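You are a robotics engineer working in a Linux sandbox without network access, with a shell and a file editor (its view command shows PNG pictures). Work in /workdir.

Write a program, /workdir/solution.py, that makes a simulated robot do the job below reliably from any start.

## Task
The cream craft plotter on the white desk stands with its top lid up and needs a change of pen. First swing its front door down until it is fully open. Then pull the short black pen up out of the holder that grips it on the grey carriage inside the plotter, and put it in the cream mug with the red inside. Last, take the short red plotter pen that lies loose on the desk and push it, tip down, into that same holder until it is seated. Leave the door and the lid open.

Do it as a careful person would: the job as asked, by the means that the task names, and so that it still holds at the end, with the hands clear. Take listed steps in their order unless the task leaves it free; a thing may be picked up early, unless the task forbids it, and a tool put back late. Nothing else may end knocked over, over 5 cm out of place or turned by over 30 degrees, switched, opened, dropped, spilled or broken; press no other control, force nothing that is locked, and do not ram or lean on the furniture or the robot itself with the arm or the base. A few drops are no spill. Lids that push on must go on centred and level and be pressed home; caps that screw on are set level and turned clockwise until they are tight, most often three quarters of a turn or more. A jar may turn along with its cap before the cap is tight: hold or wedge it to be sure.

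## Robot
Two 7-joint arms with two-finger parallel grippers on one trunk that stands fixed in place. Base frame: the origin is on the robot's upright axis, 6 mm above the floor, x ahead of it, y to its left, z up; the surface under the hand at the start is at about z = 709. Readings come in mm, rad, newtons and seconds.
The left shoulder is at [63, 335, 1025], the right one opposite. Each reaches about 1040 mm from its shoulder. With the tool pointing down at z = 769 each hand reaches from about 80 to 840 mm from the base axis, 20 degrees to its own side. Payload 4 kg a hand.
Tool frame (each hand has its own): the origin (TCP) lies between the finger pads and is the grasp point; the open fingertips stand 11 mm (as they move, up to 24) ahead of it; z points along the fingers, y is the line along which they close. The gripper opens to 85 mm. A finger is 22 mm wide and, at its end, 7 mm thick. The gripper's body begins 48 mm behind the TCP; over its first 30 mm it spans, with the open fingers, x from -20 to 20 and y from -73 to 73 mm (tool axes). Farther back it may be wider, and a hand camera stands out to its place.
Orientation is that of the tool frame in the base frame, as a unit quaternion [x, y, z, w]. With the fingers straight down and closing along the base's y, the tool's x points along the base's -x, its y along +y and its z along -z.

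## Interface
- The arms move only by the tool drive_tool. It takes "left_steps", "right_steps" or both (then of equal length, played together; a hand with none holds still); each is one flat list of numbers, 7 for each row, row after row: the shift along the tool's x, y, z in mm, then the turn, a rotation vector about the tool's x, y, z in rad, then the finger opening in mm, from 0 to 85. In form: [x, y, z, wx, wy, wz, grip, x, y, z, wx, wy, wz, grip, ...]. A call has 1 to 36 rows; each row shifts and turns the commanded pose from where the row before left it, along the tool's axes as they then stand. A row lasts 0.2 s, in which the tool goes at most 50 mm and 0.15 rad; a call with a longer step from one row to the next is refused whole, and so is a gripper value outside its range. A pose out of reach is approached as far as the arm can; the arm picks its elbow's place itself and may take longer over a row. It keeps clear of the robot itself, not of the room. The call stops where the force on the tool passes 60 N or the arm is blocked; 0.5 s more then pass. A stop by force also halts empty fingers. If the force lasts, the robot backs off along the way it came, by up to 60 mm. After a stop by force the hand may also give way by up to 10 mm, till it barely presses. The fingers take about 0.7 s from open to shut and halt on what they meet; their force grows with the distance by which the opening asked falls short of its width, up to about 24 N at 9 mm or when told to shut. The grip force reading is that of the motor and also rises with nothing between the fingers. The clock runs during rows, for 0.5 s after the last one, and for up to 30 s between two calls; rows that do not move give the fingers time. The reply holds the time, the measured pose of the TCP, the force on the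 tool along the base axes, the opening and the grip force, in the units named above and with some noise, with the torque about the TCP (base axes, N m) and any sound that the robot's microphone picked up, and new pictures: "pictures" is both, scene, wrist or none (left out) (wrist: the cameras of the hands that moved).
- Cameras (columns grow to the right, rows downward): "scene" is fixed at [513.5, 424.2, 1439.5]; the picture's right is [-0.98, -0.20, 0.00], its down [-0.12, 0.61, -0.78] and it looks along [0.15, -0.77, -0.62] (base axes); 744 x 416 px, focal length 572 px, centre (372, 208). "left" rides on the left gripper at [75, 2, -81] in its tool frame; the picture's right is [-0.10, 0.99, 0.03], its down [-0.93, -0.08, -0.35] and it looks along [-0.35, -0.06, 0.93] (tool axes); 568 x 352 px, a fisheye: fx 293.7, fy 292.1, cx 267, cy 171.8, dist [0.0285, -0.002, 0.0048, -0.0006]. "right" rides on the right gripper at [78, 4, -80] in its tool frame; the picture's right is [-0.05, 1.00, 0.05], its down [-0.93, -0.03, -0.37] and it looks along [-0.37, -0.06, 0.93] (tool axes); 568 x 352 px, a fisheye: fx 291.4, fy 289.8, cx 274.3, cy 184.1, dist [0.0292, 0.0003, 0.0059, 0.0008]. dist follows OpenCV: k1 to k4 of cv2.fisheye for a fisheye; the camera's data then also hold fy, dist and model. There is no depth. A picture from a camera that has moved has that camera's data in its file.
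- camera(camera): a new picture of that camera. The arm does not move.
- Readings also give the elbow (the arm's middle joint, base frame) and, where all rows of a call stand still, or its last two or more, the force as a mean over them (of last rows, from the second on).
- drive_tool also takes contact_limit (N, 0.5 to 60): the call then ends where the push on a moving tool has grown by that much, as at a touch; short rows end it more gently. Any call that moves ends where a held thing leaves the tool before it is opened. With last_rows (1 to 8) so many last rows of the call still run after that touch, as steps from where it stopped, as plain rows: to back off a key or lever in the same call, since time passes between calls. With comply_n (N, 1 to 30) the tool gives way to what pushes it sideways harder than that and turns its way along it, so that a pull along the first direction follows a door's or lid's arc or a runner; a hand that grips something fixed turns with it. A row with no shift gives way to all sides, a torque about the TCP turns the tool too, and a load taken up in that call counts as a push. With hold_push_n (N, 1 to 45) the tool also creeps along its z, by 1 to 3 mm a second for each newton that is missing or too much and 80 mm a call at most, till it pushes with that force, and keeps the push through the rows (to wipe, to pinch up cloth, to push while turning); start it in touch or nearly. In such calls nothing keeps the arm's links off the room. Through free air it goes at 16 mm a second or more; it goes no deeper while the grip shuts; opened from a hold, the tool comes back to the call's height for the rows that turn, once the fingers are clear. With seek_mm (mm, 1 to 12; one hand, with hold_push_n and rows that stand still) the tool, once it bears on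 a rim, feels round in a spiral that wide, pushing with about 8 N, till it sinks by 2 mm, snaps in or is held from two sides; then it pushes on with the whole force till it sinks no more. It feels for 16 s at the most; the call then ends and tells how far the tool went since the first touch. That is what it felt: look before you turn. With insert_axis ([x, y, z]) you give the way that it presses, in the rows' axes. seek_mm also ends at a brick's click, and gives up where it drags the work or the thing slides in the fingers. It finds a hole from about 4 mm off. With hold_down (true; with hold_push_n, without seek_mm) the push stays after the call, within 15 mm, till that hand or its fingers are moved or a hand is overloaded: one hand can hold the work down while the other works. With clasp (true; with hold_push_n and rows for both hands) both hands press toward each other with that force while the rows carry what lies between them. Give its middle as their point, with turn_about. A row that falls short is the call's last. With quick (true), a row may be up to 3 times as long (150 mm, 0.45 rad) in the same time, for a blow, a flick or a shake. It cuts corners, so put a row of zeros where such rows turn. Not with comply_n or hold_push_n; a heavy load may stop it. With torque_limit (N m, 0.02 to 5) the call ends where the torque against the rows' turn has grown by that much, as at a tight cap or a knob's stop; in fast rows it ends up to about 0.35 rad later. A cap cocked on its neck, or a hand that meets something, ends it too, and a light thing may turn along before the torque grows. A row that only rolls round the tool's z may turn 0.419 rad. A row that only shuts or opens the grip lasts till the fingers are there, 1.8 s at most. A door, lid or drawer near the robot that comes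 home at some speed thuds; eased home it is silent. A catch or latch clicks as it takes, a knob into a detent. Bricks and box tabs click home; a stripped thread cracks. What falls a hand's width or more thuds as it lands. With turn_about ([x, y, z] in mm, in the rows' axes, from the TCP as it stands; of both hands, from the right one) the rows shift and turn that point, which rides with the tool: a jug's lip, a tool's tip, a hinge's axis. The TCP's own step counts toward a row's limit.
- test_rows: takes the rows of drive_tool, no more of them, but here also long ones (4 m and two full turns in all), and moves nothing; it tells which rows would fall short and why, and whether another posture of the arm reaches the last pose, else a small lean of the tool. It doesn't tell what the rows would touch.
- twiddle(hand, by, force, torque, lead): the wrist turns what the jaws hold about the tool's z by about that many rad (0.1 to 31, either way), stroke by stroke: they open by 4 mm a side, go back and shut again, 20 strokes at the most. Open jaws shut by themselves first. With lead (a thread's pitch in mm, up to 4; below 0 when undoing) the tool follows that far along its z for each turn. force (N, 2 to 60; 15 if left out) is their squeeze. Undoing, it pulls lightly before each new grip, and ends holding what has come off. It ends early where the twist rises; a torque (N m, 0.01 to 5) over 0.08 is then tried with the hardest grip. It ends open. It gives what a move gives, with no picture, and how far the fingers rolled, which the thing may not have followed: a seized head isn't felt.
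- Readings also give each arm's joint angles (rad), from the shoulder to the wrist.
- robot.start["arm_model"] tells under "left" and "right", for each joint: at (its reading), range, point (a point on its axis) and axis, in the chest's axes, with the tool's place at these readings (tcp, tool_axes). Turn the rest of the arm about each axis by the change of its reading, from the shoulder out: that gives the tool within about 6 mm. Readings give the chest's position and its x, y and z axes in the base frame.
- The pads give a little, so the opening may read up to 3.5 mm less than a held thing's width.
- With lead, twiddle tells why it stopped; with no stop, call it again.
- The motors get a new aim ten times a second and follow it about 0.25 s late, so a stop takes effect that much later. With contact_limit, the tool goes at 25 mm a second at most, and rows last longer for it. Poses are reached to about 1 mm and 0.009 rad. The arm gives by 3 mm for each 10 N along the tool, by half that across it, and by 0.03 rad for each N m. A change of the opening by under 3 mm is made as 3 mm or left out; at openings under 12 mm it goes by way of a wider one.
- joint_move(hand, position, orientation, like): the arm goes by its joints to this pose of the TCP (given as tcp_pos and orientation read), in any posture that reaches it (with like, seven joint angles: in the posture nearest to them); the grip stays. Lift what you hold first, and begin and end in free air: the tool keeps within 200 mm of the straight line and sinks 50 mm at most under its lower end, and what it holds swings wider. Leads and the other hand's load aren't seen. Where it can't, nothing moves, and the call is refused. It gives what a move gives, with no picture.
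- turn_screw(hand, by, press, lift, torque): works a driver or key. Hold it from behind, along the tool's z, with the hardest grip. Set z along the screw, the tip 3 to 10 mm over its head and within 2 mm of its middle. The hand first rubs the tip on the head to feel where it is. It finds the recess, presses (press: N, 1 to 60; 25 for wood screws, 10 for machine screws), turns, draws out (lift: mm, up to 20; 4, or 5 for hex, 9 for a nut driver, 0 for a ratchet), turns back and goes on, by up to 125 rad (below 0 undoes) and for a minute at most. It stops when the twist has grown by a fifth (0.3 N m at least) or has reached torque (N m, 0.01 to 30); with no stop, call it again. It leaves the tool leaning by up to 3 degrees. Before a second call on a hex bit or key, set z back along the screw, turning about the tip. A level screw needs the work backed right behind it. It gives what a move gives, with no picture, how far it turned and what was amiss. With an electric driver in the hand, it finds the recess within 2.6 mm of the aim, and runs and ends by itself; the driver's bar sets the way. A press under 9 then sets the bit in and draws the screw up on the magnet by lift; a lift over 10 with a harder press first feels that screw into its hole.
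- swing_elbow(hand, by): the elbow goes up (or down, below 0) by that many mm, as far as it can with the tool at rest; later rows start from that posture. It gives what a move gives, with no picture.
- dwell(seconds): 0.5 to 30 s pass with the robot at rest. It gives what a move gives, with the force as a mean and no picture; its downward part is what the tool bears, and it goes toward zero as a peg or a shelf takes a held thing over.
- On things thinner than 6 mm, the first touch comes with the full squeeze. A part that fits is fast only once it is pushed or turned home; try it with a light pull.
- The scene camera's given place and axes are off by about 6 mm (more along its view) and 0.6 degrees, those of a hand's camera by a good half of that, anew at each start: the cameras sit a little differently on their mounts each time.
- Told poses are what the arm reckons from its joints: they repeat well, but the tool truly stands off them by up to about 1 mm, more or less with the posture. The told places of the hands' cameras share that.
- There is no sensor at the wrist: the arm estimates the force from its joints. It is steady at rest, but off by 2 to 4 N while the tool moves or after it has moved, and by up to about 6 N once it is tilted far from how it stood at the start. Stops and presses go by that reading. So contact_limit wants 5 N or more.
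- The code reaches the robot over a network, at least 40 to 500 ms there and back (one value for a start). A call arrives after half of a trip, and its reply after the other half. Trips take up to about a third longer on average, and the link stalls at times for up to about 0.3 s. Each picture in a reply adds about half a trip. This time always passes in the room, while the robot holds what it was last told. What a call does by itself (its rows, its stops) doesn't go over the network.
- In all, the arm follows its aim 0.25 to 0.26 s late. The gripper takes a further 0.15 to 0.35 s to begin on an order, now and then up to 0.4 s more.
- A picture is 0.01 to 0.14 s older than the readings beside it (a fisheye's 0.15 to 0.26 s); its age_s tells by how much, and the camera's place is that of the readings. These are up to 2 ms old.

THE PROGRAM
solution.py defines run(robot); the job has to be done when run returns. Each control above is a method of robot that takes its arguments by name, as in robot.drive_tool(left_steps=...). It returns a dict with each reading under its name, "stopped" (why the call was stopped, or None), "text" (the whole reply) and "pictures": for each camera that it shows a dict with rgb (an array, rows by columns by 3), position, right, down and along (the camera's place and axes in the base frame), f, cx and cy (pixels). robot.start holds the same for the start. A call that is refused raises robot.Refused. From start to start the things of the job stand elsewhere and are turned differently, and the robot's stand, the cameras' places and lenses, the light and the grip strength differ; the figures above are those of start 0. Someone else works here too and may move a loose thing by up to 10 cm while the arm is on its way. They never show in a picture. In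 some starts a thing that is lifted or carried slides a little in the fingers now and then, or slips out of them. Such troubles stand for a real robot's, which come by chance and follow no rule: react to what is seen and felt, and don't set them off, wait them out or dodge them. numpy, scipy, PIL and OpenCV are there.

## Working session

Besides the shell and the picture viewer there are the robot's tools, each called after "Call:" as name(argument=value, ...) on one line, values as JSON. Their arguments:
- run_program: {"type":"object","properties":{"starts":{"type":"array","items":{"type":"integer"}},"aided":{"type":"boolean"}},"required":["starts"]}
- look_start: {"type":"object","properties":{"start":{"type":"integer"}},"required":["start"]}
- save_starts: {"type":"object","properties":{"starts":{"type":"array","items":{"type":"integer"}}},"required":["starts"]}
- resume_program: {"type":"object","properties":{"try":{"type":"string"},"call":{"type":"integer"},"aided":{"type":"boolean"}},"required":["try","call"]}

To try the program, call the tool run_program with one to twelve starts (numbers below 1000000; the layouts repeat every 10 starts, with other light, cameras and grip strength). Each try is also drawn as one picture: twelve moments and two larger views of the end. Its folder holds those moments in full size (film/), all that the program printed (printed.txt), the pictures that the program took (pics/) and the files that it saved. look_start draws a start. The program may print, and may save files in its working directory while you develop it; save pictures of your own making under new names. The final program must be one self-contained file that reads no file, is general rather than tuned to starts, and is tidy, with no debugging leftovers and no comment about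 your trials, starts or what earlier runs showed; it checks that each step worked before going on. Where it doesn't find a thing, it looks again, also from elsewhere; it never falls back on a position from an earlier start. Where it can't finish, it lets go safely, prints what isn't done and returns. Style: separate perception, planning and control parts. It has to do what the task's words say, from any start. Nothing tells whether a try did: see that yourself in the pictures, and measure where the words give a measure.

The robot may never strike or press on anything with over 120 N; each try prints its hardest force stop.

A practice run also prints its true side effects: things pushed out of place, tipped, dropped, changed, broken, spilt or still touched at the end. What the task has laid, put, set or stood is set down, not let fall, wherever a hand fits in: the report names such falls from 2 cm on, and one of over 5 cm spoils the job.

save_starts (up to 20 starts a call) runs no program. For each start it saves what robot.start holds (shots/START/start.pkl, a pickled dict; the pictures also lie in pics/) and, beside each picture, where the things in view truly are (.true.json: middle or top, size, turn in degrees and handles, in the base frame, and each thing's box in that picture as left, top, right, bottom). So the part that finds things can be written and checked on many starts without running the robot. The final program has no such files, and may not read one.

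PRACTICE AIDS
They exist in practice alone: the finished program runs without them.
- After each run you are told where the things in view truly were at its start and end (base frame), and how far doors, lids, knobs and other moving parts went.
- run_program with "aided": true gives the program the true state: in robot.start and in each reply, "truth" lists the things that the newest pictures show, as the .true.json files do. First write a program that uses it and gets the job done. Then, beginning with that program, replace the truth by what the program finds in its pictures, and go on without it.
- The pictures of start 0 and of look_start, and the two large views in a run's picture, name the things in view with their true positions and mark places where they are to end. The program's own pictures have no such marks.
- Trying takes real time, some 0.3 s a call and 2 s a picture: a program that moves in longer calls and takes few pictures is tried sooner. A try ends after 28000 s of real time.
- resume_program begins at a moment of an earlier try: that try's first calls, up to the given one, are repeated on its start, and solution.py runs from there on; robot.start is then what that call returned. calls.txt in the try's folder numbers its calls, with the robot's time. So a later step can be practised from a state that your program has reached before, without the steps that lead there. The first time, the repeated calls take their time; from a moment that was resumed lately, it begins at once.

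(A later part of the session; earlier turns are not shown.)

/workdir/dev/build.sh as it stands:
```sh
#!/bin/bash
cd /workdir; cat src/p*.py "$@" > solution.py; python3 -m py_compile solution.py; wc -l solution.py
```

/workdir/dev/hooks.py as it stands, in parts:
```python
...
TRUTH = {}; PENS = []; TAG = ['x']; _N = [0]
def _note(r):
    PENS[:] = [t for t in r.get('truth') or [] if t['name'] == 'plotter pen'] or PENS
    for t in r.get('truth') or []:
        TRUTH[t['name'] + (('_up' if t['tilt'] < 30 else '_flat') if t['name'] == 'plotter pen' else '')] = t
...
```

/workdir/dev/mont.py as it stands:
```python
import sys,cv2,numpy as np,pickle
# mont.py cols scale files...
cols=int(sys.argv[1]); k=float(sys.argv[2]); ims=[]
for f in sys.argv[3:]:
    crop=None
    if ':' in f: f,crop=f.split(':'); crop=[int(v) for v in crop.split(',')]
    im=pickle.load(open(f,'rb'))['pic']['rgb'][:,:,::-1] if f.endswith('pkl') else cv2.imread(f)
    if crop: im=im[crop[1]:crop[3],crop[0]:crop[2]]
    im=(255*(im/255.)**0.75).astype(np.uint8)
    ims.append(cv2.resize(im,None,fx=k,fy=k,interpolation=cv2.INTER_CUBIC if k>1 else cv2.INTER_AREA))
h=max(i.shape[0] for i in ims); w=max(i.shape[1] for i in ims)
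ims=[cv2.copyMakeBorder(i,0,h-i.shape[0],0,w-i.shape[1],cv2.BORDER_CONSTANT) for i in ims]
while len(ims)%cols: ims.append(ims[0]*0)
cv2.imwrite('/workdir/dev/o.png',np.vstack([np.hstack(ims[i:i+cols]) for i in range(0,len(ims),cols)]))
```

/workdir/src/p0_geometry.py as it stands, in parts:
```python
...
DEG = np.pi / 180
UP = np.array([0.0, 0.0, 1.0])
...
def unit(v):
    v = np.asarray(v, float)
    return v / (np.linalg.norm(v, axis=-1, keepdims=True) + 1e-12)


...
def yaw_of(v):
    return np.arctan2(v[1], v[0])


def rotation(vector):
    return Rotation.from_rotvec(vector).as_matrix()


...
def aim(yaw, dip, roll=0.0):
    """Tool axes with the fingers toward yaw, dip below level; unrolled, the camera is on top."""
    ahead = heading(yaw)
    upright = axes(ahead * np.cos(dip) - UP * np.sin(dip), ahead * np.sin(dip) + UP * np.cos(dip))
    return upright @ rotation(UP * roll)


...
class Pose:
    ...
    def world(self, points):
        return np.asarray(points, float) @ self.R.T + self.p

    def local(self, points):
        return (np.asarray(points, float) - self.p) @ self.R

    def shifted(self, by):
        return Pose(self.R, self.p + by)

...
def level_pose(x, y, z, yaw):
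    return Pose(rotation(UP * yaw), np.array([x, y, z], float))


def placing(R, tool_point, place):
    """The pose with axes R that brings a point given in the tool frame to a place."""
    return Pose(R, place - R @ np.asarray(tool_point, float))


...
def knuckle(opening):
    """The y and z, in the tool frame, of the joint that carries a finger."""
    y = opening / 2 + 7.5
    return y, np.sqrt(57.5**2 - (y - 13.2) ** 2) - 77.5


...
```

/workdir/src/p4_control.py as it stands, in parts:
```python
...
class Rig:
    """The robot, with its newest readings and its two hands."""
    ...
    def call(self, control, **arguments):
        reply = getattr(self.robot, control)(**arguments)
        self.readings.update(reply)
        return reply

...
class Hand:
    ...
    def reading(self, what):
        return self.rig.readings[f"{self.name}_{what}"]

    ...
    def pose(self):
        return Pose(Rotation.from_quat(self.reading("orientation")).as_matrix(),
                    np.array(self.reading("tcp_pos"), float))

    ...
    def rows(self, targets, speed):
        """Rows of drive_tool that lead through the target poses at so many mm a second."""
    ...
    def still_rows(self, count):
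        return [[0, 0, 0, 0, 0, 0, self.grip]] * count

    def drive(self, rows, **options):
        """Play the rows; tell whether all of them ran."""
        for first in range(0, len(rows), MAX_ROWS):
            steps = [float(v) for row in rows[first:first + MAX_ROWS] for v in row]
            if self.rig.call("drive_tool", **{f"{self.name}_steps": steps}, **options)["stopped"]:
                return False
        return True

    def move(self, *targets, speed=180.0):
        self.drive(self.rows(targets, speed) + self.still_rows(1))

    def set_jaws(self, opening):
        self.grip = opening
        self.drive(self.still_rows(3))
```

View /workdir/dev/o.png

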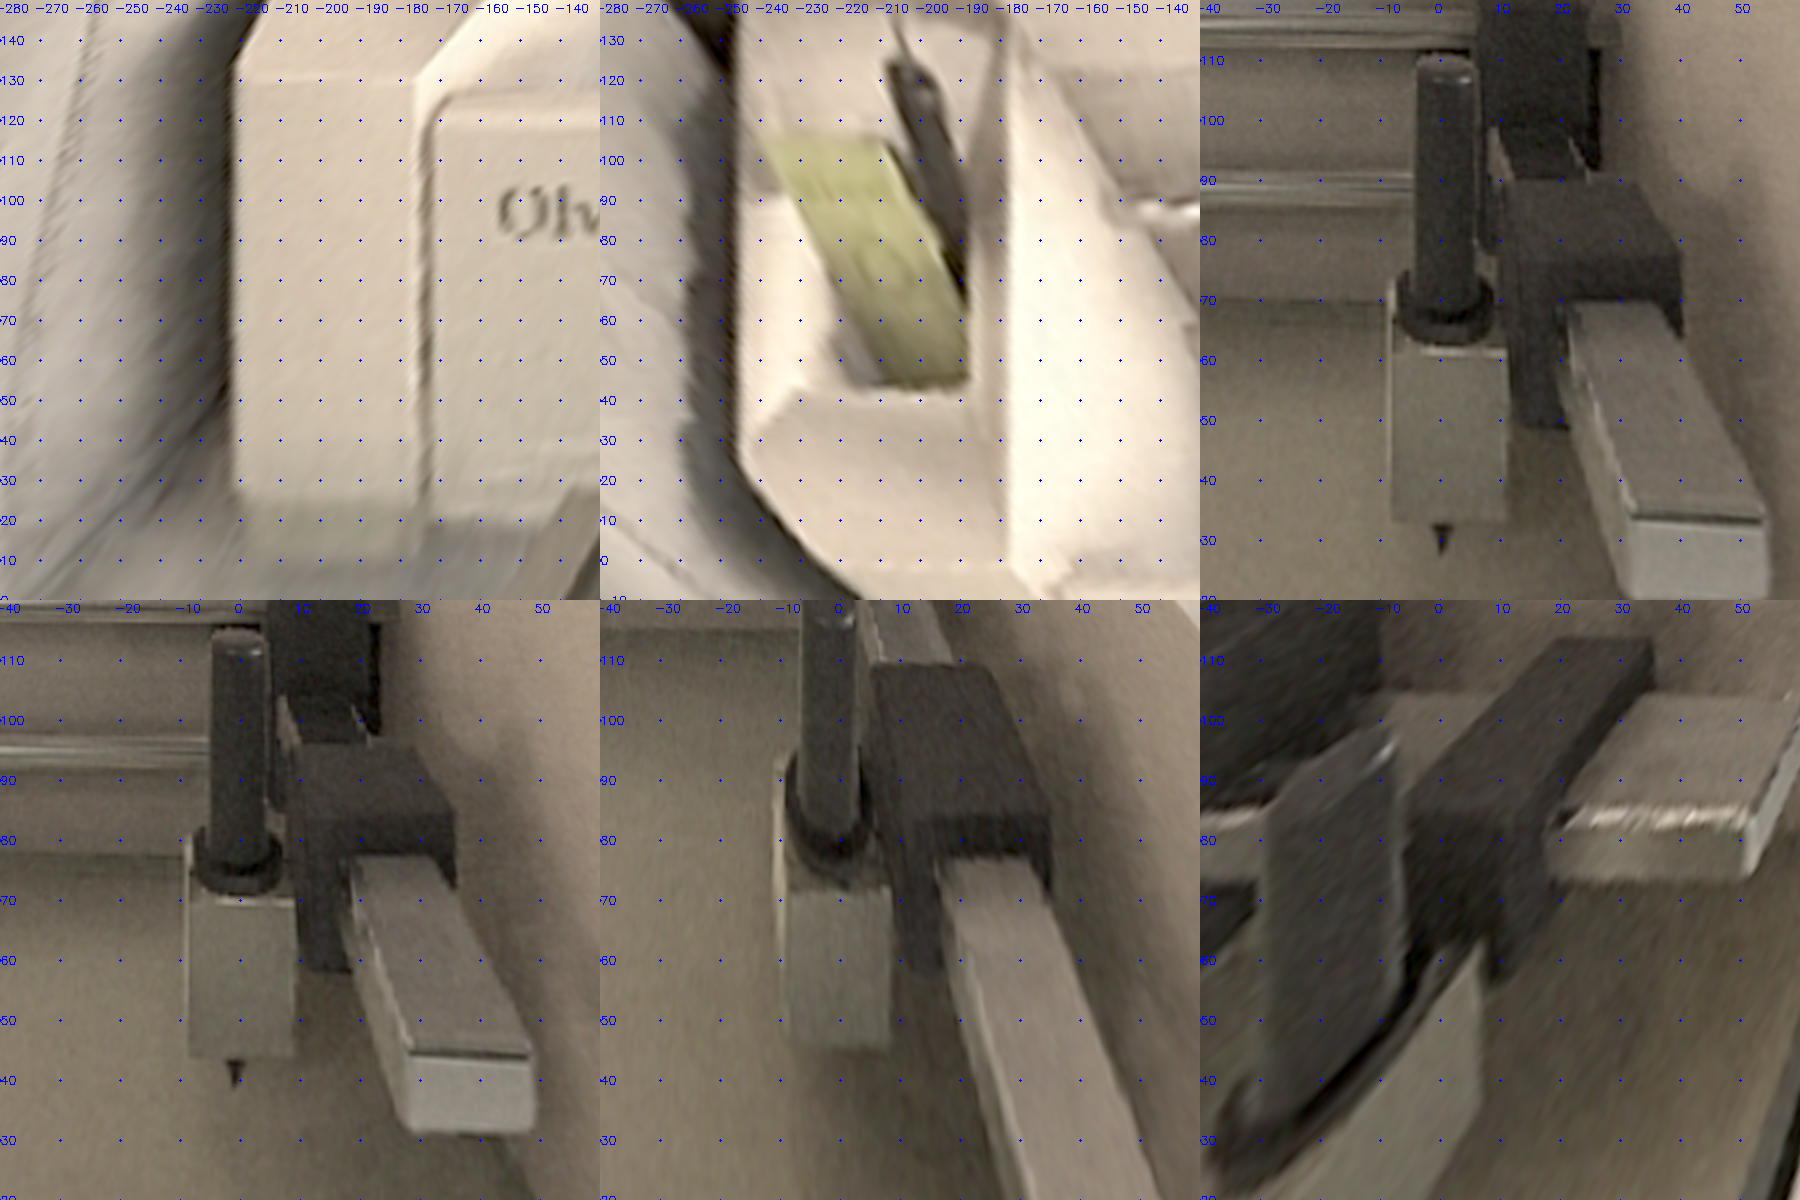

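```bash
cd /workdir
cat > dev/door2.py <<'E'
def run(robot):
    Rig.call = _call
    rig = Rig(robot); L, Rh = rig.hands; _note(robot.start); T = TRUTH
    D = T['plotter front door']; a = -unit(D['axis']); n = np.cross(a, UP); P = np.array(D['pivot']); yaw = yaw_of(n)
    F = level_pose(*D['centre'][:2], P[2]-19, yaw)
    B = [11, -42.5, 11]
    at = lambda dyaw, p: placing(aim(yaw + dyaw*DEG, 50*DEG), B, F.world(p))
    L.move(Pose(aim(yaw, 60*DEG), L.pose.p + [100, 50, 0]))
    L.move(at(35, [-12, 196, 170])); L.move(at(35, [-12, 196, 114]), speed=50)
    _note(rig.call('camera', camera='left'))
    L.drive(L.rows([L.pose.shifted(15*n)], 8), contact_limit=7); print(rig.readings['text'])
    def log(i):
        _note(rig.readings); D = T['plotter front door']
        print(i, F.local(L.pose.world(B)), rig.readings['left_mean force'], L.reading('ft_torque'), L.opening, D['now'], np.array(D['pivot']) - P)
    L.drive(L.rows([L.pose.shifted(2*n)], 8) + L.still_rows(3)); log(-1)
    for i in range(14):
        p = L.pose; L.drive(L.rows([placing(rotation(-3*DEG*UP) @ p.R, B, p.world(B))], 5) + L.still_rows(3)); log(i)
        if i % 4 == 1: _note(rig.call('camera', camera='left'))
    for i in range(6):
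        L.drive(L.rows([L.pose.shifted(-8*n-4*UP)], 20) + L.still_rows(3)); log(i)
    _note(rig.call('camera', camera='left'))
E
dev/build.sh dev/hooks.py dev/door2.py
```

```text
619 solution.py
```

Call:
run_program(starts=[8], aided=true)

```text
start 8: the program ran to its end; ended at 63 s after 31 calls; force stops 0; side effects: none; picture: runs/009_start8/film.png
truly, at the start (base frame, mm): plotter front door middle [839.0, 161.0, 775.0], turned to 0.0 degrees (shut 0.0, open 88.0); plotter pen middle [915.0, 41.0, 777.0], turned -83.0 degrees; heart mug middle [646.0, -144.0, 757.0], turned 165.0 degrees; plotter pen middle [538.0, -282.0, 716.0], turned 7.0 degrees; pen holder top [915.0, 41.0, 736.0], turned -83.0 degrees; store flyer middle [444.0, -328.0, 709.0], its own corners [[452.0, -247.0, 708.0], [371.0, -363.0, 708.0], [436.0, -409.0, 708.0], [517.0, -293.0, 708.0]], 100% lying open; birthday coupon middle [474.0, -356.0, 711.0], its own corners [[468.0, -294.0, 709.0], [422.0, -389.0, 710.0], [481.0, -418.0, 714.0], [527.0, -323.0, 708.0]], 100% lying open; receipt middle [451.0, -354.0, 709.0], its own corners [[444.0, -299.0, 709.0], [409.0, -391.0, 709.0], [458.0, -410.0, 708.0], [493.0, -318.0, 709.0]], 100% lying open; headphone cord middle [588.0, -323.0, 710.0]; glasses case flap middle [511.0, -467.0, 752.0], turned to -0.0 degrees (shut 0.0, open 140.0); headphones middle [695.0, -315.0, 721.0], turned -87.0 degrees; grid craft mat middle [683.0, 161.0, 709.0], turned -83.0 degrees; glasses case middle [511.0, -458.0, 731.0], turned -90.0 degrees; headphone jack plug middle [615.0, -413.0, 711.0], turned -103.0 degrees; mint box middle [616.0, -462.0, 714.0], turned -51.0 degrees; candle lid middle [700.0, -493.0,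 783.0], turned -145.0 degrees
truly, at the end (base frame, mm): plotter front door middle [785.0, 158.0, 729.0], turned to 88.0 degrees (shut 0.0, open 88.0); plotter pen middle [903.0, 39.0, 777.0], turned -86.0 degrees; heart mug middle [646.0, -144.0, 757.0], turned 165.0 degrees; plotter pen middle [538.0, -282.0, 716.0], turned 7.0 degrees; pen holder top [903.0, 39.0, 736.0], turned -86.0 degrees; vinyl scraper card middle [881.0, 379.0, 813.0], turned -86.0 degrees; weeding pick middle [903.0, 366.0, 827.0], turned -92.0 degrees; grid craft mat middle [683.0, 161.0, 709.0], turned -83.0 degrees; tablet cover middle [647.0, 484.0, 719.0], turned to -0.0 degrees (shut 0.0, open 150.0); tablet middle [647.0, 484.0, 712.0], turned -88.0 degrees; craft plotter middle [904.0, 157.0, 772.0], turned -86.0 degrees; plotter lid middle [963.0, 172.0, 897.0], turned to 92.0 degrees (shut 0.0, open 92.0); stiff dust cover middle [850.0, 609.0, 856.0], turned -83.0 degrees; charging cable plug middle [772.0, 604.0, 711.0], turned 7.0 degrees; plotter pen holder middle [903.0, 39.0, 763.0], slid to -0.0 (shut 0.0, open 8.0); sewing machine middle [865.0, 623.0, 850.0], turned -83.0 degrees
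truly, parts that move: plotter front door turns from 0 (shut) to 88 (open) degrees: 0 at the start, 0 to 88 on the way, 88 at the end; glasses case flap turns from 0 (shut) to 140 (open) degrees: -0 at the start, -0 to -0 on the way, -0 at the end; plotter lid turns from 0 (shut) to 92 (open) degrees: 92 at the start, 92 to 92 on the way, 92 at the end; tablet cover turns from 0 (shut) to 150 (open) degrees: -0 at the start, -0 to -0 on the way, -0 at the end; plotter pen holder slides from 0 (shut) to 8 (open) mm: -0 at the start, -0 to -0 on the way, -0 at the end; plotter slider slides from -33 (shut) to 33 (open) mm: 0 at the start, 0 to 0 on the way, 0 at the end
-0.16, -0.31, -0.05]
left_opening: 85.2
left_grip_force: 0.0
left_joint angles: [0.426, 1.114, 0.471, 1.031, 0.264, 0.663, -1.208]
left_elbow: [407.9, 179.1, 1207.8]
right_tcp_pos: [491.3, -232.4, 1026.1]
right_orientation: [0.0, 1.0, 0.0, 0.0]
right_contact_force: [0.4, 1.4, 0.9]
right_ft_torque: [-0.23, 0.01, -0.07]
right_opening: 85.2
right_grip_force: 0.1
right_joint angles: [-0.328, 0.463, -0.843, 1.489, 0.349, 1.346, 2.601]
right_elbow: [230.9, -396.0, 1402.9]
left joints allow a turn about the tool's z of: [4.712, -2.443]
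chest position: [-0.0, 0.1, 1024.8]
chest axes: [[1.0, 0.0, 0.0001], [0.0, 1.0, 0.0], [-0.0001, 0.0, 1.0]]
-1 [  2.6  196.56 114.29] [-5.08, 2.18, 0.42] [-0.19, -0.32, -0.04] 85.2 0.0 [1. 0. 0.]
0 [  2.98 196.26 114.03] [-3.25, 2.66, 0.78] [-0.24, -0.23, -0.08] 85.2 0.0 [1. 1. 0.]
1 [  3.35 196.27 114.23] [-1.66, 3.27, 1.34] [-0.15, 0.07, 0.14] 85.2 0.0 [1. 1. 0.]
2 [  3.31 196.17 114.07] [-2.44, 2.86, 1.01] [-0.16, 0.08, -0.25] 85.2 0.0 [1. 1. 0.]
3 [  3.34 195.95 114.15] [-1.75, 3.24, 2.18] [-0.23, 0.15, -0.15] 85.2 0.0 [1. 1. 0.]
4 [  3.36 195.84 114.27] [1.36, 3.69, 0.1] [-0.19, 0.02, 0.85] 85.2 0.1 [1. 1. 0.]
5 [  2.94 197.42 114.21] [3.33, 4.31, 0.82] [-0.31, 0.04, 1.11] 85.2 0.2 [-7.  1.  0.]
6 [  2.55 196.65 114.45] [-0.8, 5.14, 0.96] [-0.29, 0.0, -0.24] 85.2 5.4 [-7.  1.  0.]
7 [  2.69 196.12 114.44] [-2.29, 4.07, 1.68] [-0.19, -0.11, -0.19] 85.2 8.0 [-7.  1.  0.]
8 [  2.63 194.65 114.09] [-1.15, 2.36, 0.35] [-0.1, 0.23, -0.24] 85.2 10.8 [-7.  1.  0.]
9 [  3.06 194.55 114.22] [-2.19, 0.9, 1.26] [-0.19, 0.16, -0.32] 85.2 13.0 [-6.  2.  0.]
10 [  3.38 196.02 113.65] [-0.42, 1.52, 0.98] [-0.01, -0.01, -0.2] 85.2 21.2 [-6.  2.  0.]
11 [  3.1  195.51 113.89] [-0.85, 1.88, 1.77] [-0.17, -0.08, -0.23] 85.2 88.0 [-6.  2.  0.]
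12 [  2.87 195.99 114.5 ] [-1.84, 4.17, 1.28] [-0.49, -0.22, -0.65] 85.2 88.0 [-6.  2.  0.]
13 [  2.81 196.19 114.22] [-3.22, 2.25, 2.87] [-0.19, 0.02, -0.19] 85.2 88.0 [-6.  2.  0.]
0 [ -4.89 195.99 110.05] [0.24, 2.46, 2.94] [-0.27, 0.06, -0.31] 85.2 88.0 [-6.  2.  0.]
1 [-12.84 196.04 105.55] [-0.07, 1.86, 1.41] [-0.22, -0.2, -0.47] 85.2 88.0 [-6.  2.  0.]
2 [-20.94 196.52 101.65] [-0.54, 2.55, 1.77] [-0.2, -0.15, -0.41] 85.2 88.0 [-6.  2.  0.]
3 [-28.58 196.47  97.52] [0.53, 2.1, 2.28] [-0.24, 0.09, -0.32] 85.2 88.0 [-6.  2.  0.]
4 [-36.83 196.52  93.77] [1.06, 2.16, 2.85] [-0.08, 0.22, -0.4] 85.2 88.0 [-6.  2.  0.]
5 [-44.48 196.54  89.67] [0.09, 2.73, 1.53] [-0.22, -0.15, -0.41] 85.2 88.0 [-6.  2.  0.]
```

```bash
cd /workdir && cat runs/008_start8/printed.txt; head -8 runs/009_start8/printed.txt; ls runs/009_start8/pics runs/009_start8/film; python3 dev/mont.py 3 1.1 runs/009_start8/pics/*left.png
```

```text
0 20.2 [-0.94, 2.24, 1.56] 0.0 [0. 0. 0.]
1 18.3 [0.15, 2.24, 0.76] 0.0 [0. 0. 0.]
2 16.5 [1.11, 2.19, 1.89] 0.0 [0. 0. 0.]
3 16.4 [5.26, 1.92, 0.96] 0.1 [0. 0. 0.]
4 16.3 [9.67, 1.44, -0.13] 0.1 [0. 0. 0.]
5 16.2 [13.76, 1.05, -1.02] 0.2 [0. 0. 0.]
6 16.1 [15.43, 1.71, -0.96] 0.2 [0. 0. 0.]
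7 15.9 [19.88, 1.21, -2.26] 0.2 [0. 0. 0.]
8 15.3 [23.4, 1.23, -2.61] 0.3 [0. 0. 0.]
9 12.9 [18.13, 3.48, 0.02] 0.2 [-1.  0.  0.]
10 13.0 [22.81, 3.39, -1.57] 0.3 [-1.  0.  0.]
11 10.5 [22.96, 3.13, -0.92] 0.3 [-3.  0.  0.]
12 9.0 [23.21, 2.6, -1.35] 0.3 [-5. -1.  0.]
13 -2.1 [7.88, 3.25, 4.29] 0.1 [-16.  -4.   0.]
14 -2.2 [8.59, 2.47, 4.21] 0.1 [-16.  -4.   0.]
15 -2.2 [12.71, 2.1, 3.07] 0.1 [-16.  -4.   0.]
time_s: 14.8
left_tcp_pos: [833.6, 314.0, 823.7]
left_orientation: [0.876, 0.339, 0.321, -0.121]
left_contact_force: [-4.3, 1.8, -0.3]
left_ft_torque: [-0.16, -0.31, -0.05]
left_opening: 85.2
left_grip_force: 0.0
left_joint angles: [0.426, 1.114, 0.471, 1.031, 0.264, 0.663, -1.208]
runs/009_start8/film:
00_0s.png
01_6s.png
02_11s.png
03_17s.png
04_24s.png
05_30s.png
06_30s.png
07_37s.png
08_45s.png
09_52s.png
10_58s.png
11_63s.png

runs/009_start8/pics:
000_left.json
000_left.png
000_right.json
000_right.png
000_scene.json
000_scene.png
006_left.json
006_left.png
012_left.json
012_left.png
019_left.json
019_left.png
025_left.json
025_left.png
031_left.json
031_left.png
040_left.json
040_left.png
```

View /workdir/dev/o.png

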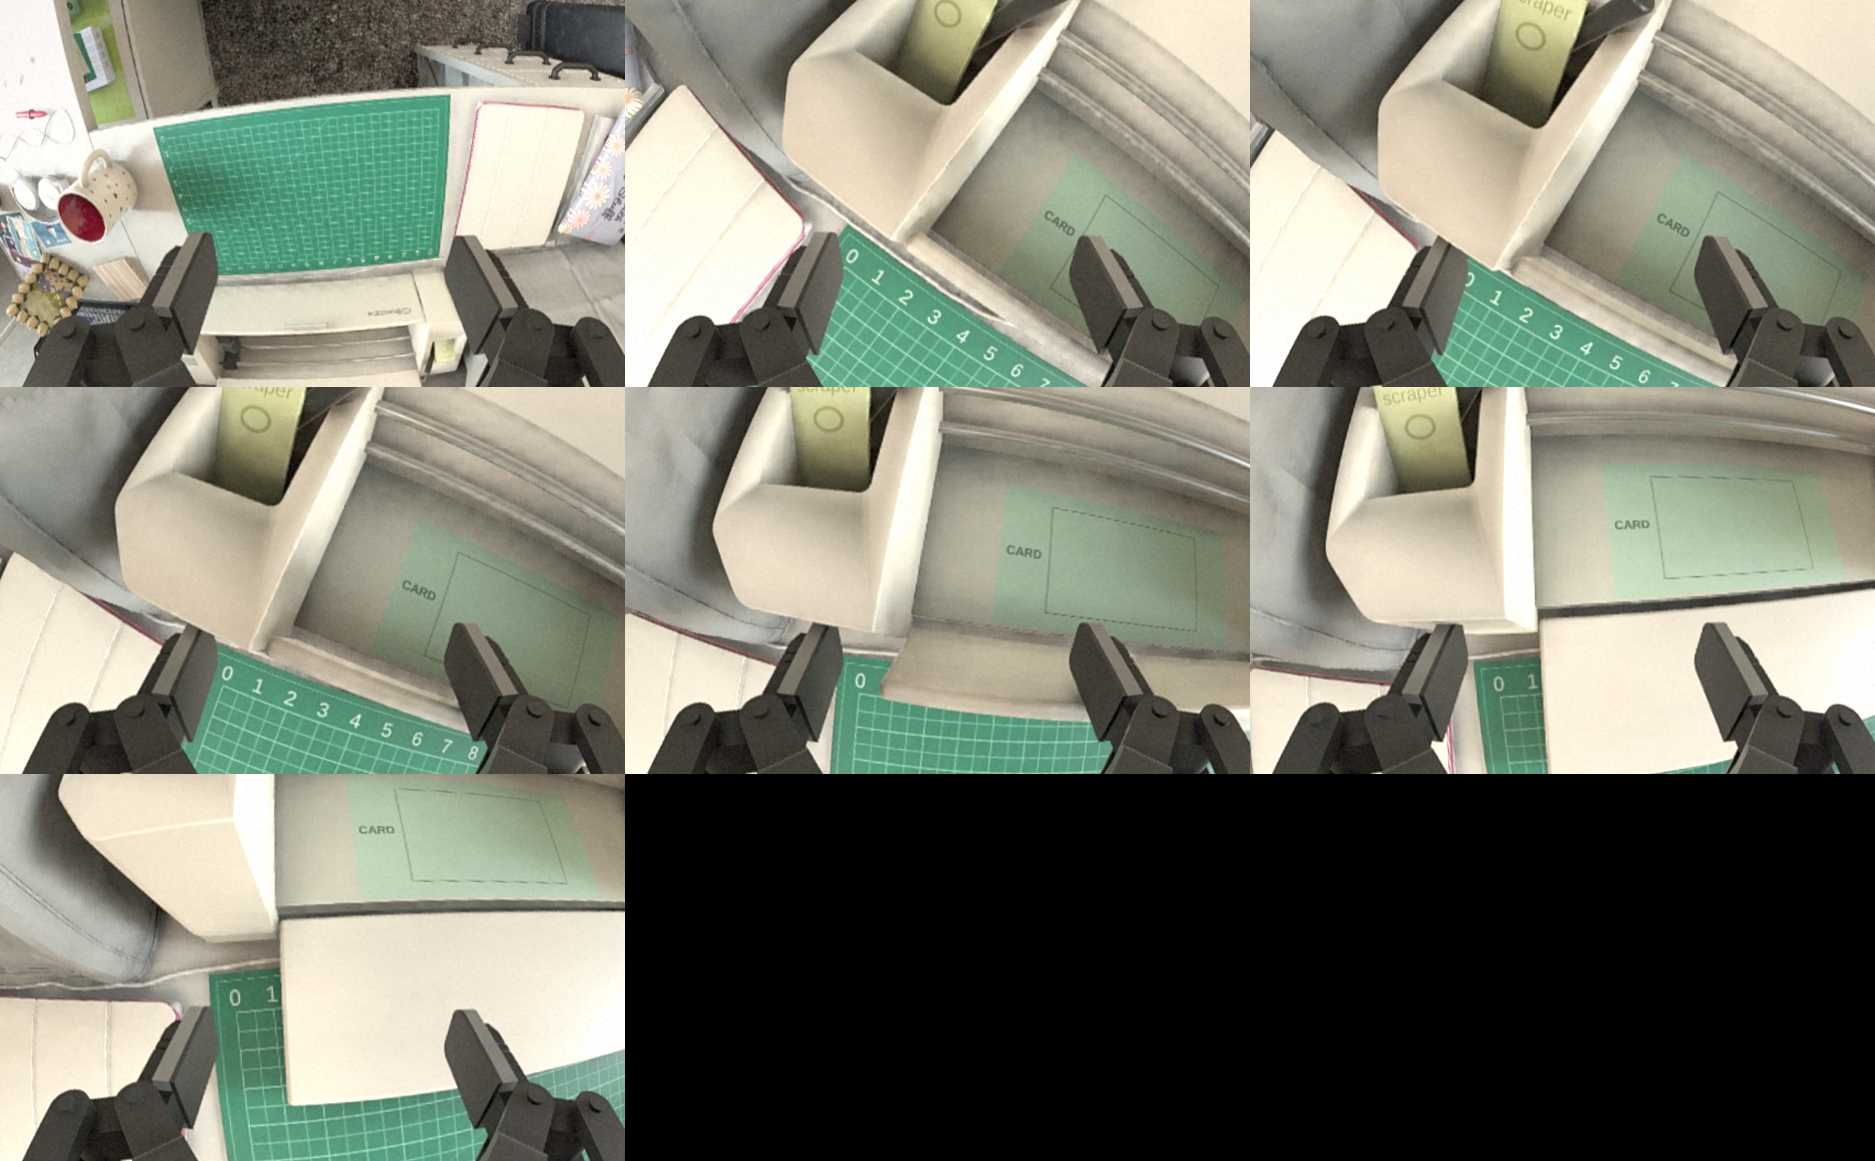

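```bash
cd /workdir && cat > dev/door2.py <<'E'
def run(robot):
    Rig.call = _call
    rig = Rig(robot); L, Rh = rig.hands; _note(robot.start); T = TRUTH
    D = T['plotter front door']; a = -unit(D['axis']); n = np.cross(a, UP); P = np.array(D['pivot']); yaw = yaw_of(n)
    F = level_pose(*D['centre'][:2], P[2]-19, yaw)
    L.grip = w = 60; tip = knuckle(w)[1] + 44.5
    B = [-11, w/2, tip]
    at = lambda dyaw, p: placing(aim(yaw + dyaw*DEG, 55*DEG, 128*DEG), B, F.world(p))
    print('A corner', F.local(at(10, [-10, 192, 87]).world([[11, -w/2, tip], [-11, -w/2, tip], [11, -w/2, tip-20]])))
    L.move(Pose(aim(yaw, 60*DEG, 128*DEG), L.pose.p + [100, 50, 0]))
    L.move(at(10, [-10, 192, 150])); L.move(at(10, [-10, 192, 87]), speed=50)
    _note(rig.call('camera', camera='left'))
    L.drive(L.rows([L.pose.shifted(20*n)], 8), contact_limit=7)
    def log(i):
        _note(rig.readings); D = T['plotter front door']
        print(i, F.local(L.pose.world(B)).round(1), np.round(rig.readings['left_mean force']), L.reading('ft_torque'), L.opening, D['now'], np.array(D['pivot']) - P)
        return D['now']
    L.drive(L.rows([L.pose.shifted(2*n)], 8) + L.still_rows(3)); log(-1)
    for i in range(15):
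        p = L.pose; L.drive(L.rows([placing(rotation(-2*DEG*UP) @ p.R, B, p.world(B))], 5) + L.still_rows(3)); log(i)
        if i % 7 == 0: _note(rig.call('camera', camera='left'))
    for i in range(4):
        L.drive(L.rows([L.pose.shifted(-10*n-3*UP)], 20) + L.still_rows(3)); log(i)
    _note(rig.call('camera', camera='left'))
E
dev/build.sh dev/hooks.py dev/door2.py
```

```text
622 solution.py
```

Call:
run_program(starts=[8], aided=true)

```text
start 8: the program ran to its end; ended at 52 s after 29 calls; force stops 0; side effects: none; picture: runs/010_start8/film.png
truly, at the start (base frame, mm): plotter front door middle [839.0, 161.0, 775.0], turned to 0.0 degrees (shut 0.0, open 88.0); plotter pen middle [915.0, 41.0, 777.0], turned -83.0 degrees; heart mug middle [646.0, -144.0, 757.0], turned 165.0 degrees; plotter pen middle [538.0, -282.0, 716.0], turned 7.0 degrees; pen holder top [915.0, 41.0, 736.0], turned -83.0 degrees; store flyer middle [444.0, -328.0, 709.0], its own corners [[452.0, -247.0, 708.0], [371.0, -363.0, 708.0], [436.0, -409.0, 708.0], [517.0, -293.0, 708.0]], 100% lying open; birthday coupon middle [474.0, -356.0, 711.0], its own corners [[468.0, -294.0, 709.0], [422.0, -389.0, 710.0], [481.0, -418.0, 714.0], [527.0, -323.0, 708.0]], 100% lying open; receipt middle [451.0, -354.0, 709.0], its own corners [[444.0, -299.0, 709.0], [409.0, -391.0, 709.0], [458.0, -410.0, 708.0], [493.0, -318.0, 709.0]], 100% lying open; headphone cord middle [588.0, -323.0, 710.0]; glasses case flap middle [511.0, -467.0, 752.0], turned to -0.0 degrees (shut 0.0, open 140.0); headphones middle [695.0, -315.0, 721.0], turned -87.0 degrees; grid craft mat middle [683.0, 161.0, 709.0], turned -83.0 degrees; glasses case middle [511.0, -458.0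, 731.0], turned -90.0 degrees; headphone jack plug middle [615.0, -413.0, 711.0], turned -103.0 degrees; mint box middle [616.0, -462.0, 714.0], turned -51.0 degrees; candle lid middle [700.0, -493.0, 783.0], turned -145.0 degrees
truly, at the end (base frame, mm): plotter front door middle [781.0, 156.0, 729.0], turned to 88.0 degrees (shut 0.0, open 88.0); plotter pen middle [905.0, 43.0, 777.0], turned -82.0 degrees; heart mug middle [646.0, -144.0, 757.0], turned 165.0 degrees; plotter pen middle [538.0, -282.0, 716.0], turned 7.0 degrees; pen holder top [905.0, 43.0, 736.0], turned -82.0 degrees; vinyl scraper card middle [864.0, 382.0, 813.0], turned -82.0 degrees; weeding pick middle [887.0, 369.0, 827.0], turned -89.0 degrees; grid craft mat middle [683.0, 161.0, 709.0], turned -83.0 degrees; tablet cover middle [647.0, 484.0, 719.0], turned to -0.0 degrees (shut 0.0, open 150.0); tablet middle [647.0, 484.0, 712.0], turned -88.0 degrees; craft plotter middle [900.0, 161.0, 772.0], turned -82.0 degrees; plotter lid middle [957.0, 179.0, 897.0], turned to 92.0 degrees (shut 0.0, open 92.0); stiff dust cover middle [850.0, 609.0, 856.0], turned -83.0 degrees; sewing machine middle [865.0, 623.0, 850.0], turned -83.0 degrees; charging cable plug middle [771.0, 609.0, 711.0], turned 7.0 degrees; plotter pen holder middle [905.0, 43.0, 763.0], slid to -0.0 (shut 0.0, open 8.0)
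truly, parts that move: plotter front door turns from 0 (shut) to 88 (open) degrees: 0 at the start, 0 to 88 on the way, 88 at the end; glasses case flap turns from 0 (shut) to 140 (open) degrees: -0 at the start, -0 to -0 on the way, -0 at the end; plotter lid turns from 0 (shut) to 92 (open) degrees: 92 at the start, 92 to 92 on the way, 92 at the end; tablet cover turns from 0 (shut) to 150 (open) degrees: -0 at the start, -0 to -0 on the way, -0 at the end; plotter pen holder slides from 0 (shut) to 8 (open) mm: -0 at the start, -0 to -0 on the way, -0 at the end
A corner [[ 26.64 143.35 106.35]
 [ 34.56 162.35 114.12]
 [ 15.34 141.36 122.73]]
-1 [  1.8 192.4  86.7] [-5.  2.  2.] [-0.28, -0.21, -0.18] 60.8 0.0 [0. 0. 0.]
0 [  1.8 192.3  86.6] [-4.  4.  2.] [-0.39, 0.0, -0.38] 60.8 0.0 [0. 0. 0.]
1 [  2.  192.2  86.6] [-3.  2.  2.] [-0.19, 0.27, -0.19] 60.8 0.0 [0. 0. 0.]
2 [  1.9 192.3  86.6] [-2.  5.  1.] [-0.49, 0.2, -0.38] 60.8 0.0 [0. 0. 0.]
3 [  1.8 192.2  86.6] [-4.  3.  3.] [-0.29, 0.12, -0.31] 60.8 0.0 [0. 0. 0.]
4 [  2.1 192.   86.5] [-4.  3.  2.] [-0.35, 0.25, -0.35] 60.8 0.0 [0. 0. 0.]
5 [  1.9 192.1  86.5] [-2.  3.  2.] [-0.29, 0.36, -0.34] 60.8 0.0 [0. 0. 0.]
6 [  1.9 191.9  86.5] [-3.  3.  3.] [-0.24, 0.25, -0.34] 60.8 0.0 [0. 0. 0.]
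7 [  1.9 192.   86.6] [-5.  2.  2.] [-0.12, 0.12, -0.24] 60.8 0.0 [0. 0. 0.]
8 [  2.2 191.9  86.9] [-4.  3.  3.] [-0.28, 0.14, -0.26] 60.8 0.0 [0. 0. 0.]
9 [  2.9 192.   87. ] [-4.  4.  2.] [-0.28, 0.05, -0.31] 60.4 0.0 [1. 0. 0.]
10 [  2.8 192.   86.7] [-4.  2.  1.] [-0.22, -0.03, -0.3] 60.4 0.0 [1. 0. 0.]
11 [  2.9 192.1  86.7] [-3.  3.  2.] [-0.19, 0.18, -0.36] 60.4 0.0 [1. 0. 0.]
12 [  2.9 191.9  86.7] [-4.  3.  2.] [-0.14, 0.23, -0.31] 60.4 0.0 [1. 0. 0.]
13 [  3.4 192.   86.7] [-2.  2.  3.] [-0.2, 0.34, -0.19] 60.8 0.0 [1. 1. 0.]
14 [  3.5 192.   86.6] [-0.  1.  3.] [-0.32, 0.46, 0.39] 60.8 0.2 [1. 1. 0.]
0 [ -2.7 193.4  86.6] [7. 1. 6.] [-0.14, 0.54, 0.83] 61.2 0.3 [-4.  1.  0.]
1 [-16.1 193.7  79.6] [2. 2. 7.] [-0.31, -0.15, -0.29] 60.0 8.1 [-11.   2.   0.]
2 [-26.2 193.9  76.5] [-0.  2.  2.] [-0.19, 0.14, -0.26] 60.0 14.5 [-11.   2.   0.]
3 [-36.5 193.7  73.8] [0. 2. 2.] [-0.3, 0.16, -0.36] 60.0 53.7 [-11.   2.   0.]
```

```bash
cd /workdir && cat > dev/door2.py <<'E'
def run(robot):
    Rig.call = _call
    rig = Rig(robot); L, Rh = rig.hands; _note(robot.start); T = TRUTH
    D = T['plotter front door']; a = -unit(D['axis']); n = np.cross(a, UP); P = np.array(D['pivot']); yaw = yaw_of(n)
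    F = level_pose(*D['centre'][:2], P[2]-19, yaw); s = (D['centre'][2]-P[2]+19)/67.6
    w = 40; tip = knuckle(w)[1] + 44.5; L.grip = 60
    B = [-11, w/2, tip]
    at = lambda dyaw, p: placing(aim(yaw + dyaw*DEG, 50*DEG, 130*DEG), B, F.world(p))
    P0 = at(10, [-2, 176*s+12, 117*s-25])
    L.move(Pose(aim(yaw, 60*DEG, 128*DEG), L.pose.p + [100, 50, 0]))
    L.move(P0.shifted(60*UP)); L.move(P0, speed=50); L.set_jaws(w)
    _note(rig.call('camera', camera='left'))
    L.drive(L.rows([L.pose.shifted(20*n)], 8), contact_limit=7)
    def log(i):
        _note(rig.readings); D = T['plotter front door']
        print(i, F.local(L.pose.world(B)).round(1), np.round(rig.readings['left_mean force']), L.reading('ft_torque'), L.opening, D['now'], np.array(D['pivot']) - P)
        return D['now']
    L.drive(L.rows([L.pose.shifted(2*n)], 8) + L.still_rows(3)); log(-1)
    for i in range(15):
        p = L.pose; L.drive(L.rows([placing(rotation(-2*DEG*UP) @ p.R, B, p.world(B))], 5) + L.still_rows(3)); log(i)
        if i % 7 == 0: _note(rig.call('camera', camera='left'))
    for i in range(4):
        L.drive(L.rows([L.pose.shifted(-10*n-3*UP)], 20) + L.still_rows(3)); log(i)
    _note(rig.call('camera', camera='left'))
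E
dev/build.sh dev/hooks.py dev/door2.py
```

```text
622 solution.py
```

Call:
run_program(starts=[8], aided=true)

```text
start 8: the program ran to its end; ended at 53 s after 30 calls; force stops 0; side effects: plotter door is still touched; picture: runs/011_start8/film.png
truly, at the start (base frame, mm): plotter front door middle [839.0, 161.0, 775.0], turned to 0.0 degrees (shut 0.0, open 88.0); plotter pen middle [915.0, 41.0, 777.0], turned -83.0 degrees; heart mug middle [646.0, -144.0, 757.0], turned 165.0 degrees; plotter pen middle [538.0, -282.0, 716.0], turned 7.0 degrees; pen holder top [915.0, 41.0, 736.0], turned -83.0 degrees; store flyer middle [444.0, -328.0, 709.0], its own corners [[452.0, -247.0, 708.0], [371.0, -363.0, 708.0], [436.0, -409.0, 708.0], [517.0, -293.0, 708.0]], 100% lying open; birthday coupon middle [474.0, -356.0, 711.0], its own corners [[468.0, -294.0, 709.0], [422.0, -389.0, 710.0], [481.0, -418.0, 714.0], [527.0, -323.0, 708.0]], 100% lying open; receipt middle [451.0, -354.0, 709.0], its own corners [[444.0, -299.0, 709.0], [409.0, -391.0, 709.0], [458.0, -410.0, 708.0], [493.0, -318.0, 709.0]], 100% lying open; headphone cord middle [588.0, -323.0, 710.0]; glasses case flap middle [511.0, -467.0, 752.0], turned to -0.0 degrees (shut 0.0, open 140.0); headphones middle [695.0, -315.0, 721.0], turned -87.0 degrees; grid craft mat middle [683.0, 161.0, 709.0], turned -83.0 degrees; glasses case middle [511.0, -458.0, 731.0], turned -90.0 degrees; headphone jack plug middle [615.0, -413.0, 711.0], turned -103.0 degrees; mint box middle [616.0, -462.0, 714.0], turned -51.0 degrees; candle lid middle [700.0, -493.0, 783.0], turned -145.0 degrees
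truly, at the end (base frame, mm): plotter front door middle [813.0, 161.0, 761.0], turned to 44.5 degrees (shut 0.0, open 88.0); plotter pen middle [918.0, 42.0, 777.0], turned -85.0 degrees; heart mug middle [646.0, -144.0, 757.0], turned 165.0 degrees; plotter pen middle [538.0, -282.0, 716.0], turned 7.0 degrees; pen holder top [918.0, 42.0, 736.0], turned -85.0 degrees; vinyl scraper card middle [891.0, 382.0, 813.0], turned -85.0 degrees; weeding pick middle [913.0, 368.0, 827.0], turned -92.0 degrees; grid craft mat middle [683.0, 161.0, 709.0], turned -83.0 degrees; tablet cover middle [647.0, 484.0, 719.0], turned to -0.0 degrees (shut 0.0, open 150.0); tablet middle [647.0, 484.0, 712.0], turned -88.0 degrees; craft plotter middle [917.0, 160.0, 772.0], turned -85.0 degrees; plotter lid middle [976.0, 176.0, 897.0], turned to 92.0 degrees (shut 0.0, open 92.0); stiff dust cover middle [850.0, 609.0, 856.0], turned -83.0 degrees; sewing machine middle [865.0, 623.0, 850.0], turned -83.0 degrees; charging cable plug middle [771.0, 609.0, 711.0], turned 7.0 degrees; plotter pen holder middle [918.0, 42.0, 763.0], slid to -0.0 (shut 0.0, open 8.0)
truly, parts that move: plotter front door turns from 0 (shut) to 88 (open) degrees: 0 at the start, 0 to 44.5 on the way, 44.5 at the end; glasses case flap turns from 0 (shut) to 140 (open) degrees: -0 at the start, -0 to -0 on the way, -0 at the end; plotter lid turns from 0 (shut) to 92 (open) degrees: 92 at the start, 92 to 92 on the way, 92 at the end; tablet cover turns from 0 (shut) to 150 (open) degrees: -0 at the start, -0 to -0 on the way, -0 at the end; plotter pen holder slides from 0 (shut) to 8 (open) mm: -0 at the start, -0 to -0 on the way, -0 at the end
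-1 [  8.1 186.3  91.9] [-4.  2.  3.] [-0.31, 0.03, -0.25] 40.4 0.0 [3. 2. 0.]
0 [  8.1 186.1  92. ] [-3.  2.  3.] [-0.33, 0.01, -0.29] 40.4 0.0 [3. 2. 0.]
1 [  8.1 186.   92.1] [-4.  3.  3.] [-0.59, -0.04, -0.37] 40.4 0.0 [3. 2. 0.]
2 [  8.  186.1  91.7] [-2.  2.  1.] [-0.4, 0.12, -0.23] 40.4 0.0 [3. 2. 0.]
3 [  8.  185.7  91.8] [-3.  2.  2.] [-0.49, 0.07, -0.2] 40.8 0.0 [3. 2. 0.]
4 [  8.2 185.5  91.9] [1. 2. 1.] [-0.52, 0.28, 0.14] 41.2 0.1 [3. 2. 0.]
5 [  8.3 185.5  91.9] [4. 2. 2.] [-0.63, 0.72, 0.86] 41.6 0.3 [3. 2. 0.]
6 [  8.4 185.3  92. ] [2. 2. 3.] [-0.62, 0.31, 0.78] 41.6 1.3 [3. 2. 0.]
7 [  7.  185.1  92.8] [-3.  2.  5.] [-0.55, -0.04, -0.25] 39.2 4.0 [3. 2. 0.]
8 [  6.5 185.   92.9] [-2.  3.  1.] [-0.19, 0.25, 0.0] 39.2 4.9 [3. 2. 0.]
9 [  5.8 184.8  92.5] [-2.  2.  2.] [-0.18, 0.39, 0.13] 39.2 6.1 [3. 2. 0.]
10 [  5.8 185.3  92.6] [-4.  1.  3.] [-0.2, 0.24, 0.15] 39.6 7.3 [4. 2. 0.]
11 [  6.  185.4  92.3] [-3.  1.  2.] [-0.19, 0.41, 0.11] 39.6 9.0 [5. 2. 0.]
12 [  5.6 185.2  92.1] [-4.  1.  2.] [-0.14, 0.3, 0.02] 39.6 10.4 [5. 3. 0.]
13 [  5.6 185.4  91.5] [-3.  2.  1.] [-0.2, 0.3, -0.08] 39.6 12.1 [6. 3. 0.]
14 [  5.8 185.5  91.3] [-4.  1.  1.] [0.0, 0.16, 0.12] 39.6 13.6 [7. 4. 0.]
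0 [ -2.4 185.4  90.5] [-1.  4.  2.] [-0.27, 0.04, -0.44] 41.2 20.7 [7. 4. 0.]
1 [-12.4 186.1  86.5] [-0.  6.  1.] [-0.32, 0.02, -0.41] 41.6 30.4 [7. 4. 0.]
2 [-21.8 185.8  83.6] [1. 6. 0.] [-0.18, -0.03, -0.44] 41.6 36.9 [7. 3. 0.]
3 [-31.5 186.3  79.8] [0. 5. 1.] [0.03, -0.04, -0.37] 41.6 44.5 [7. 3. 0.]
```

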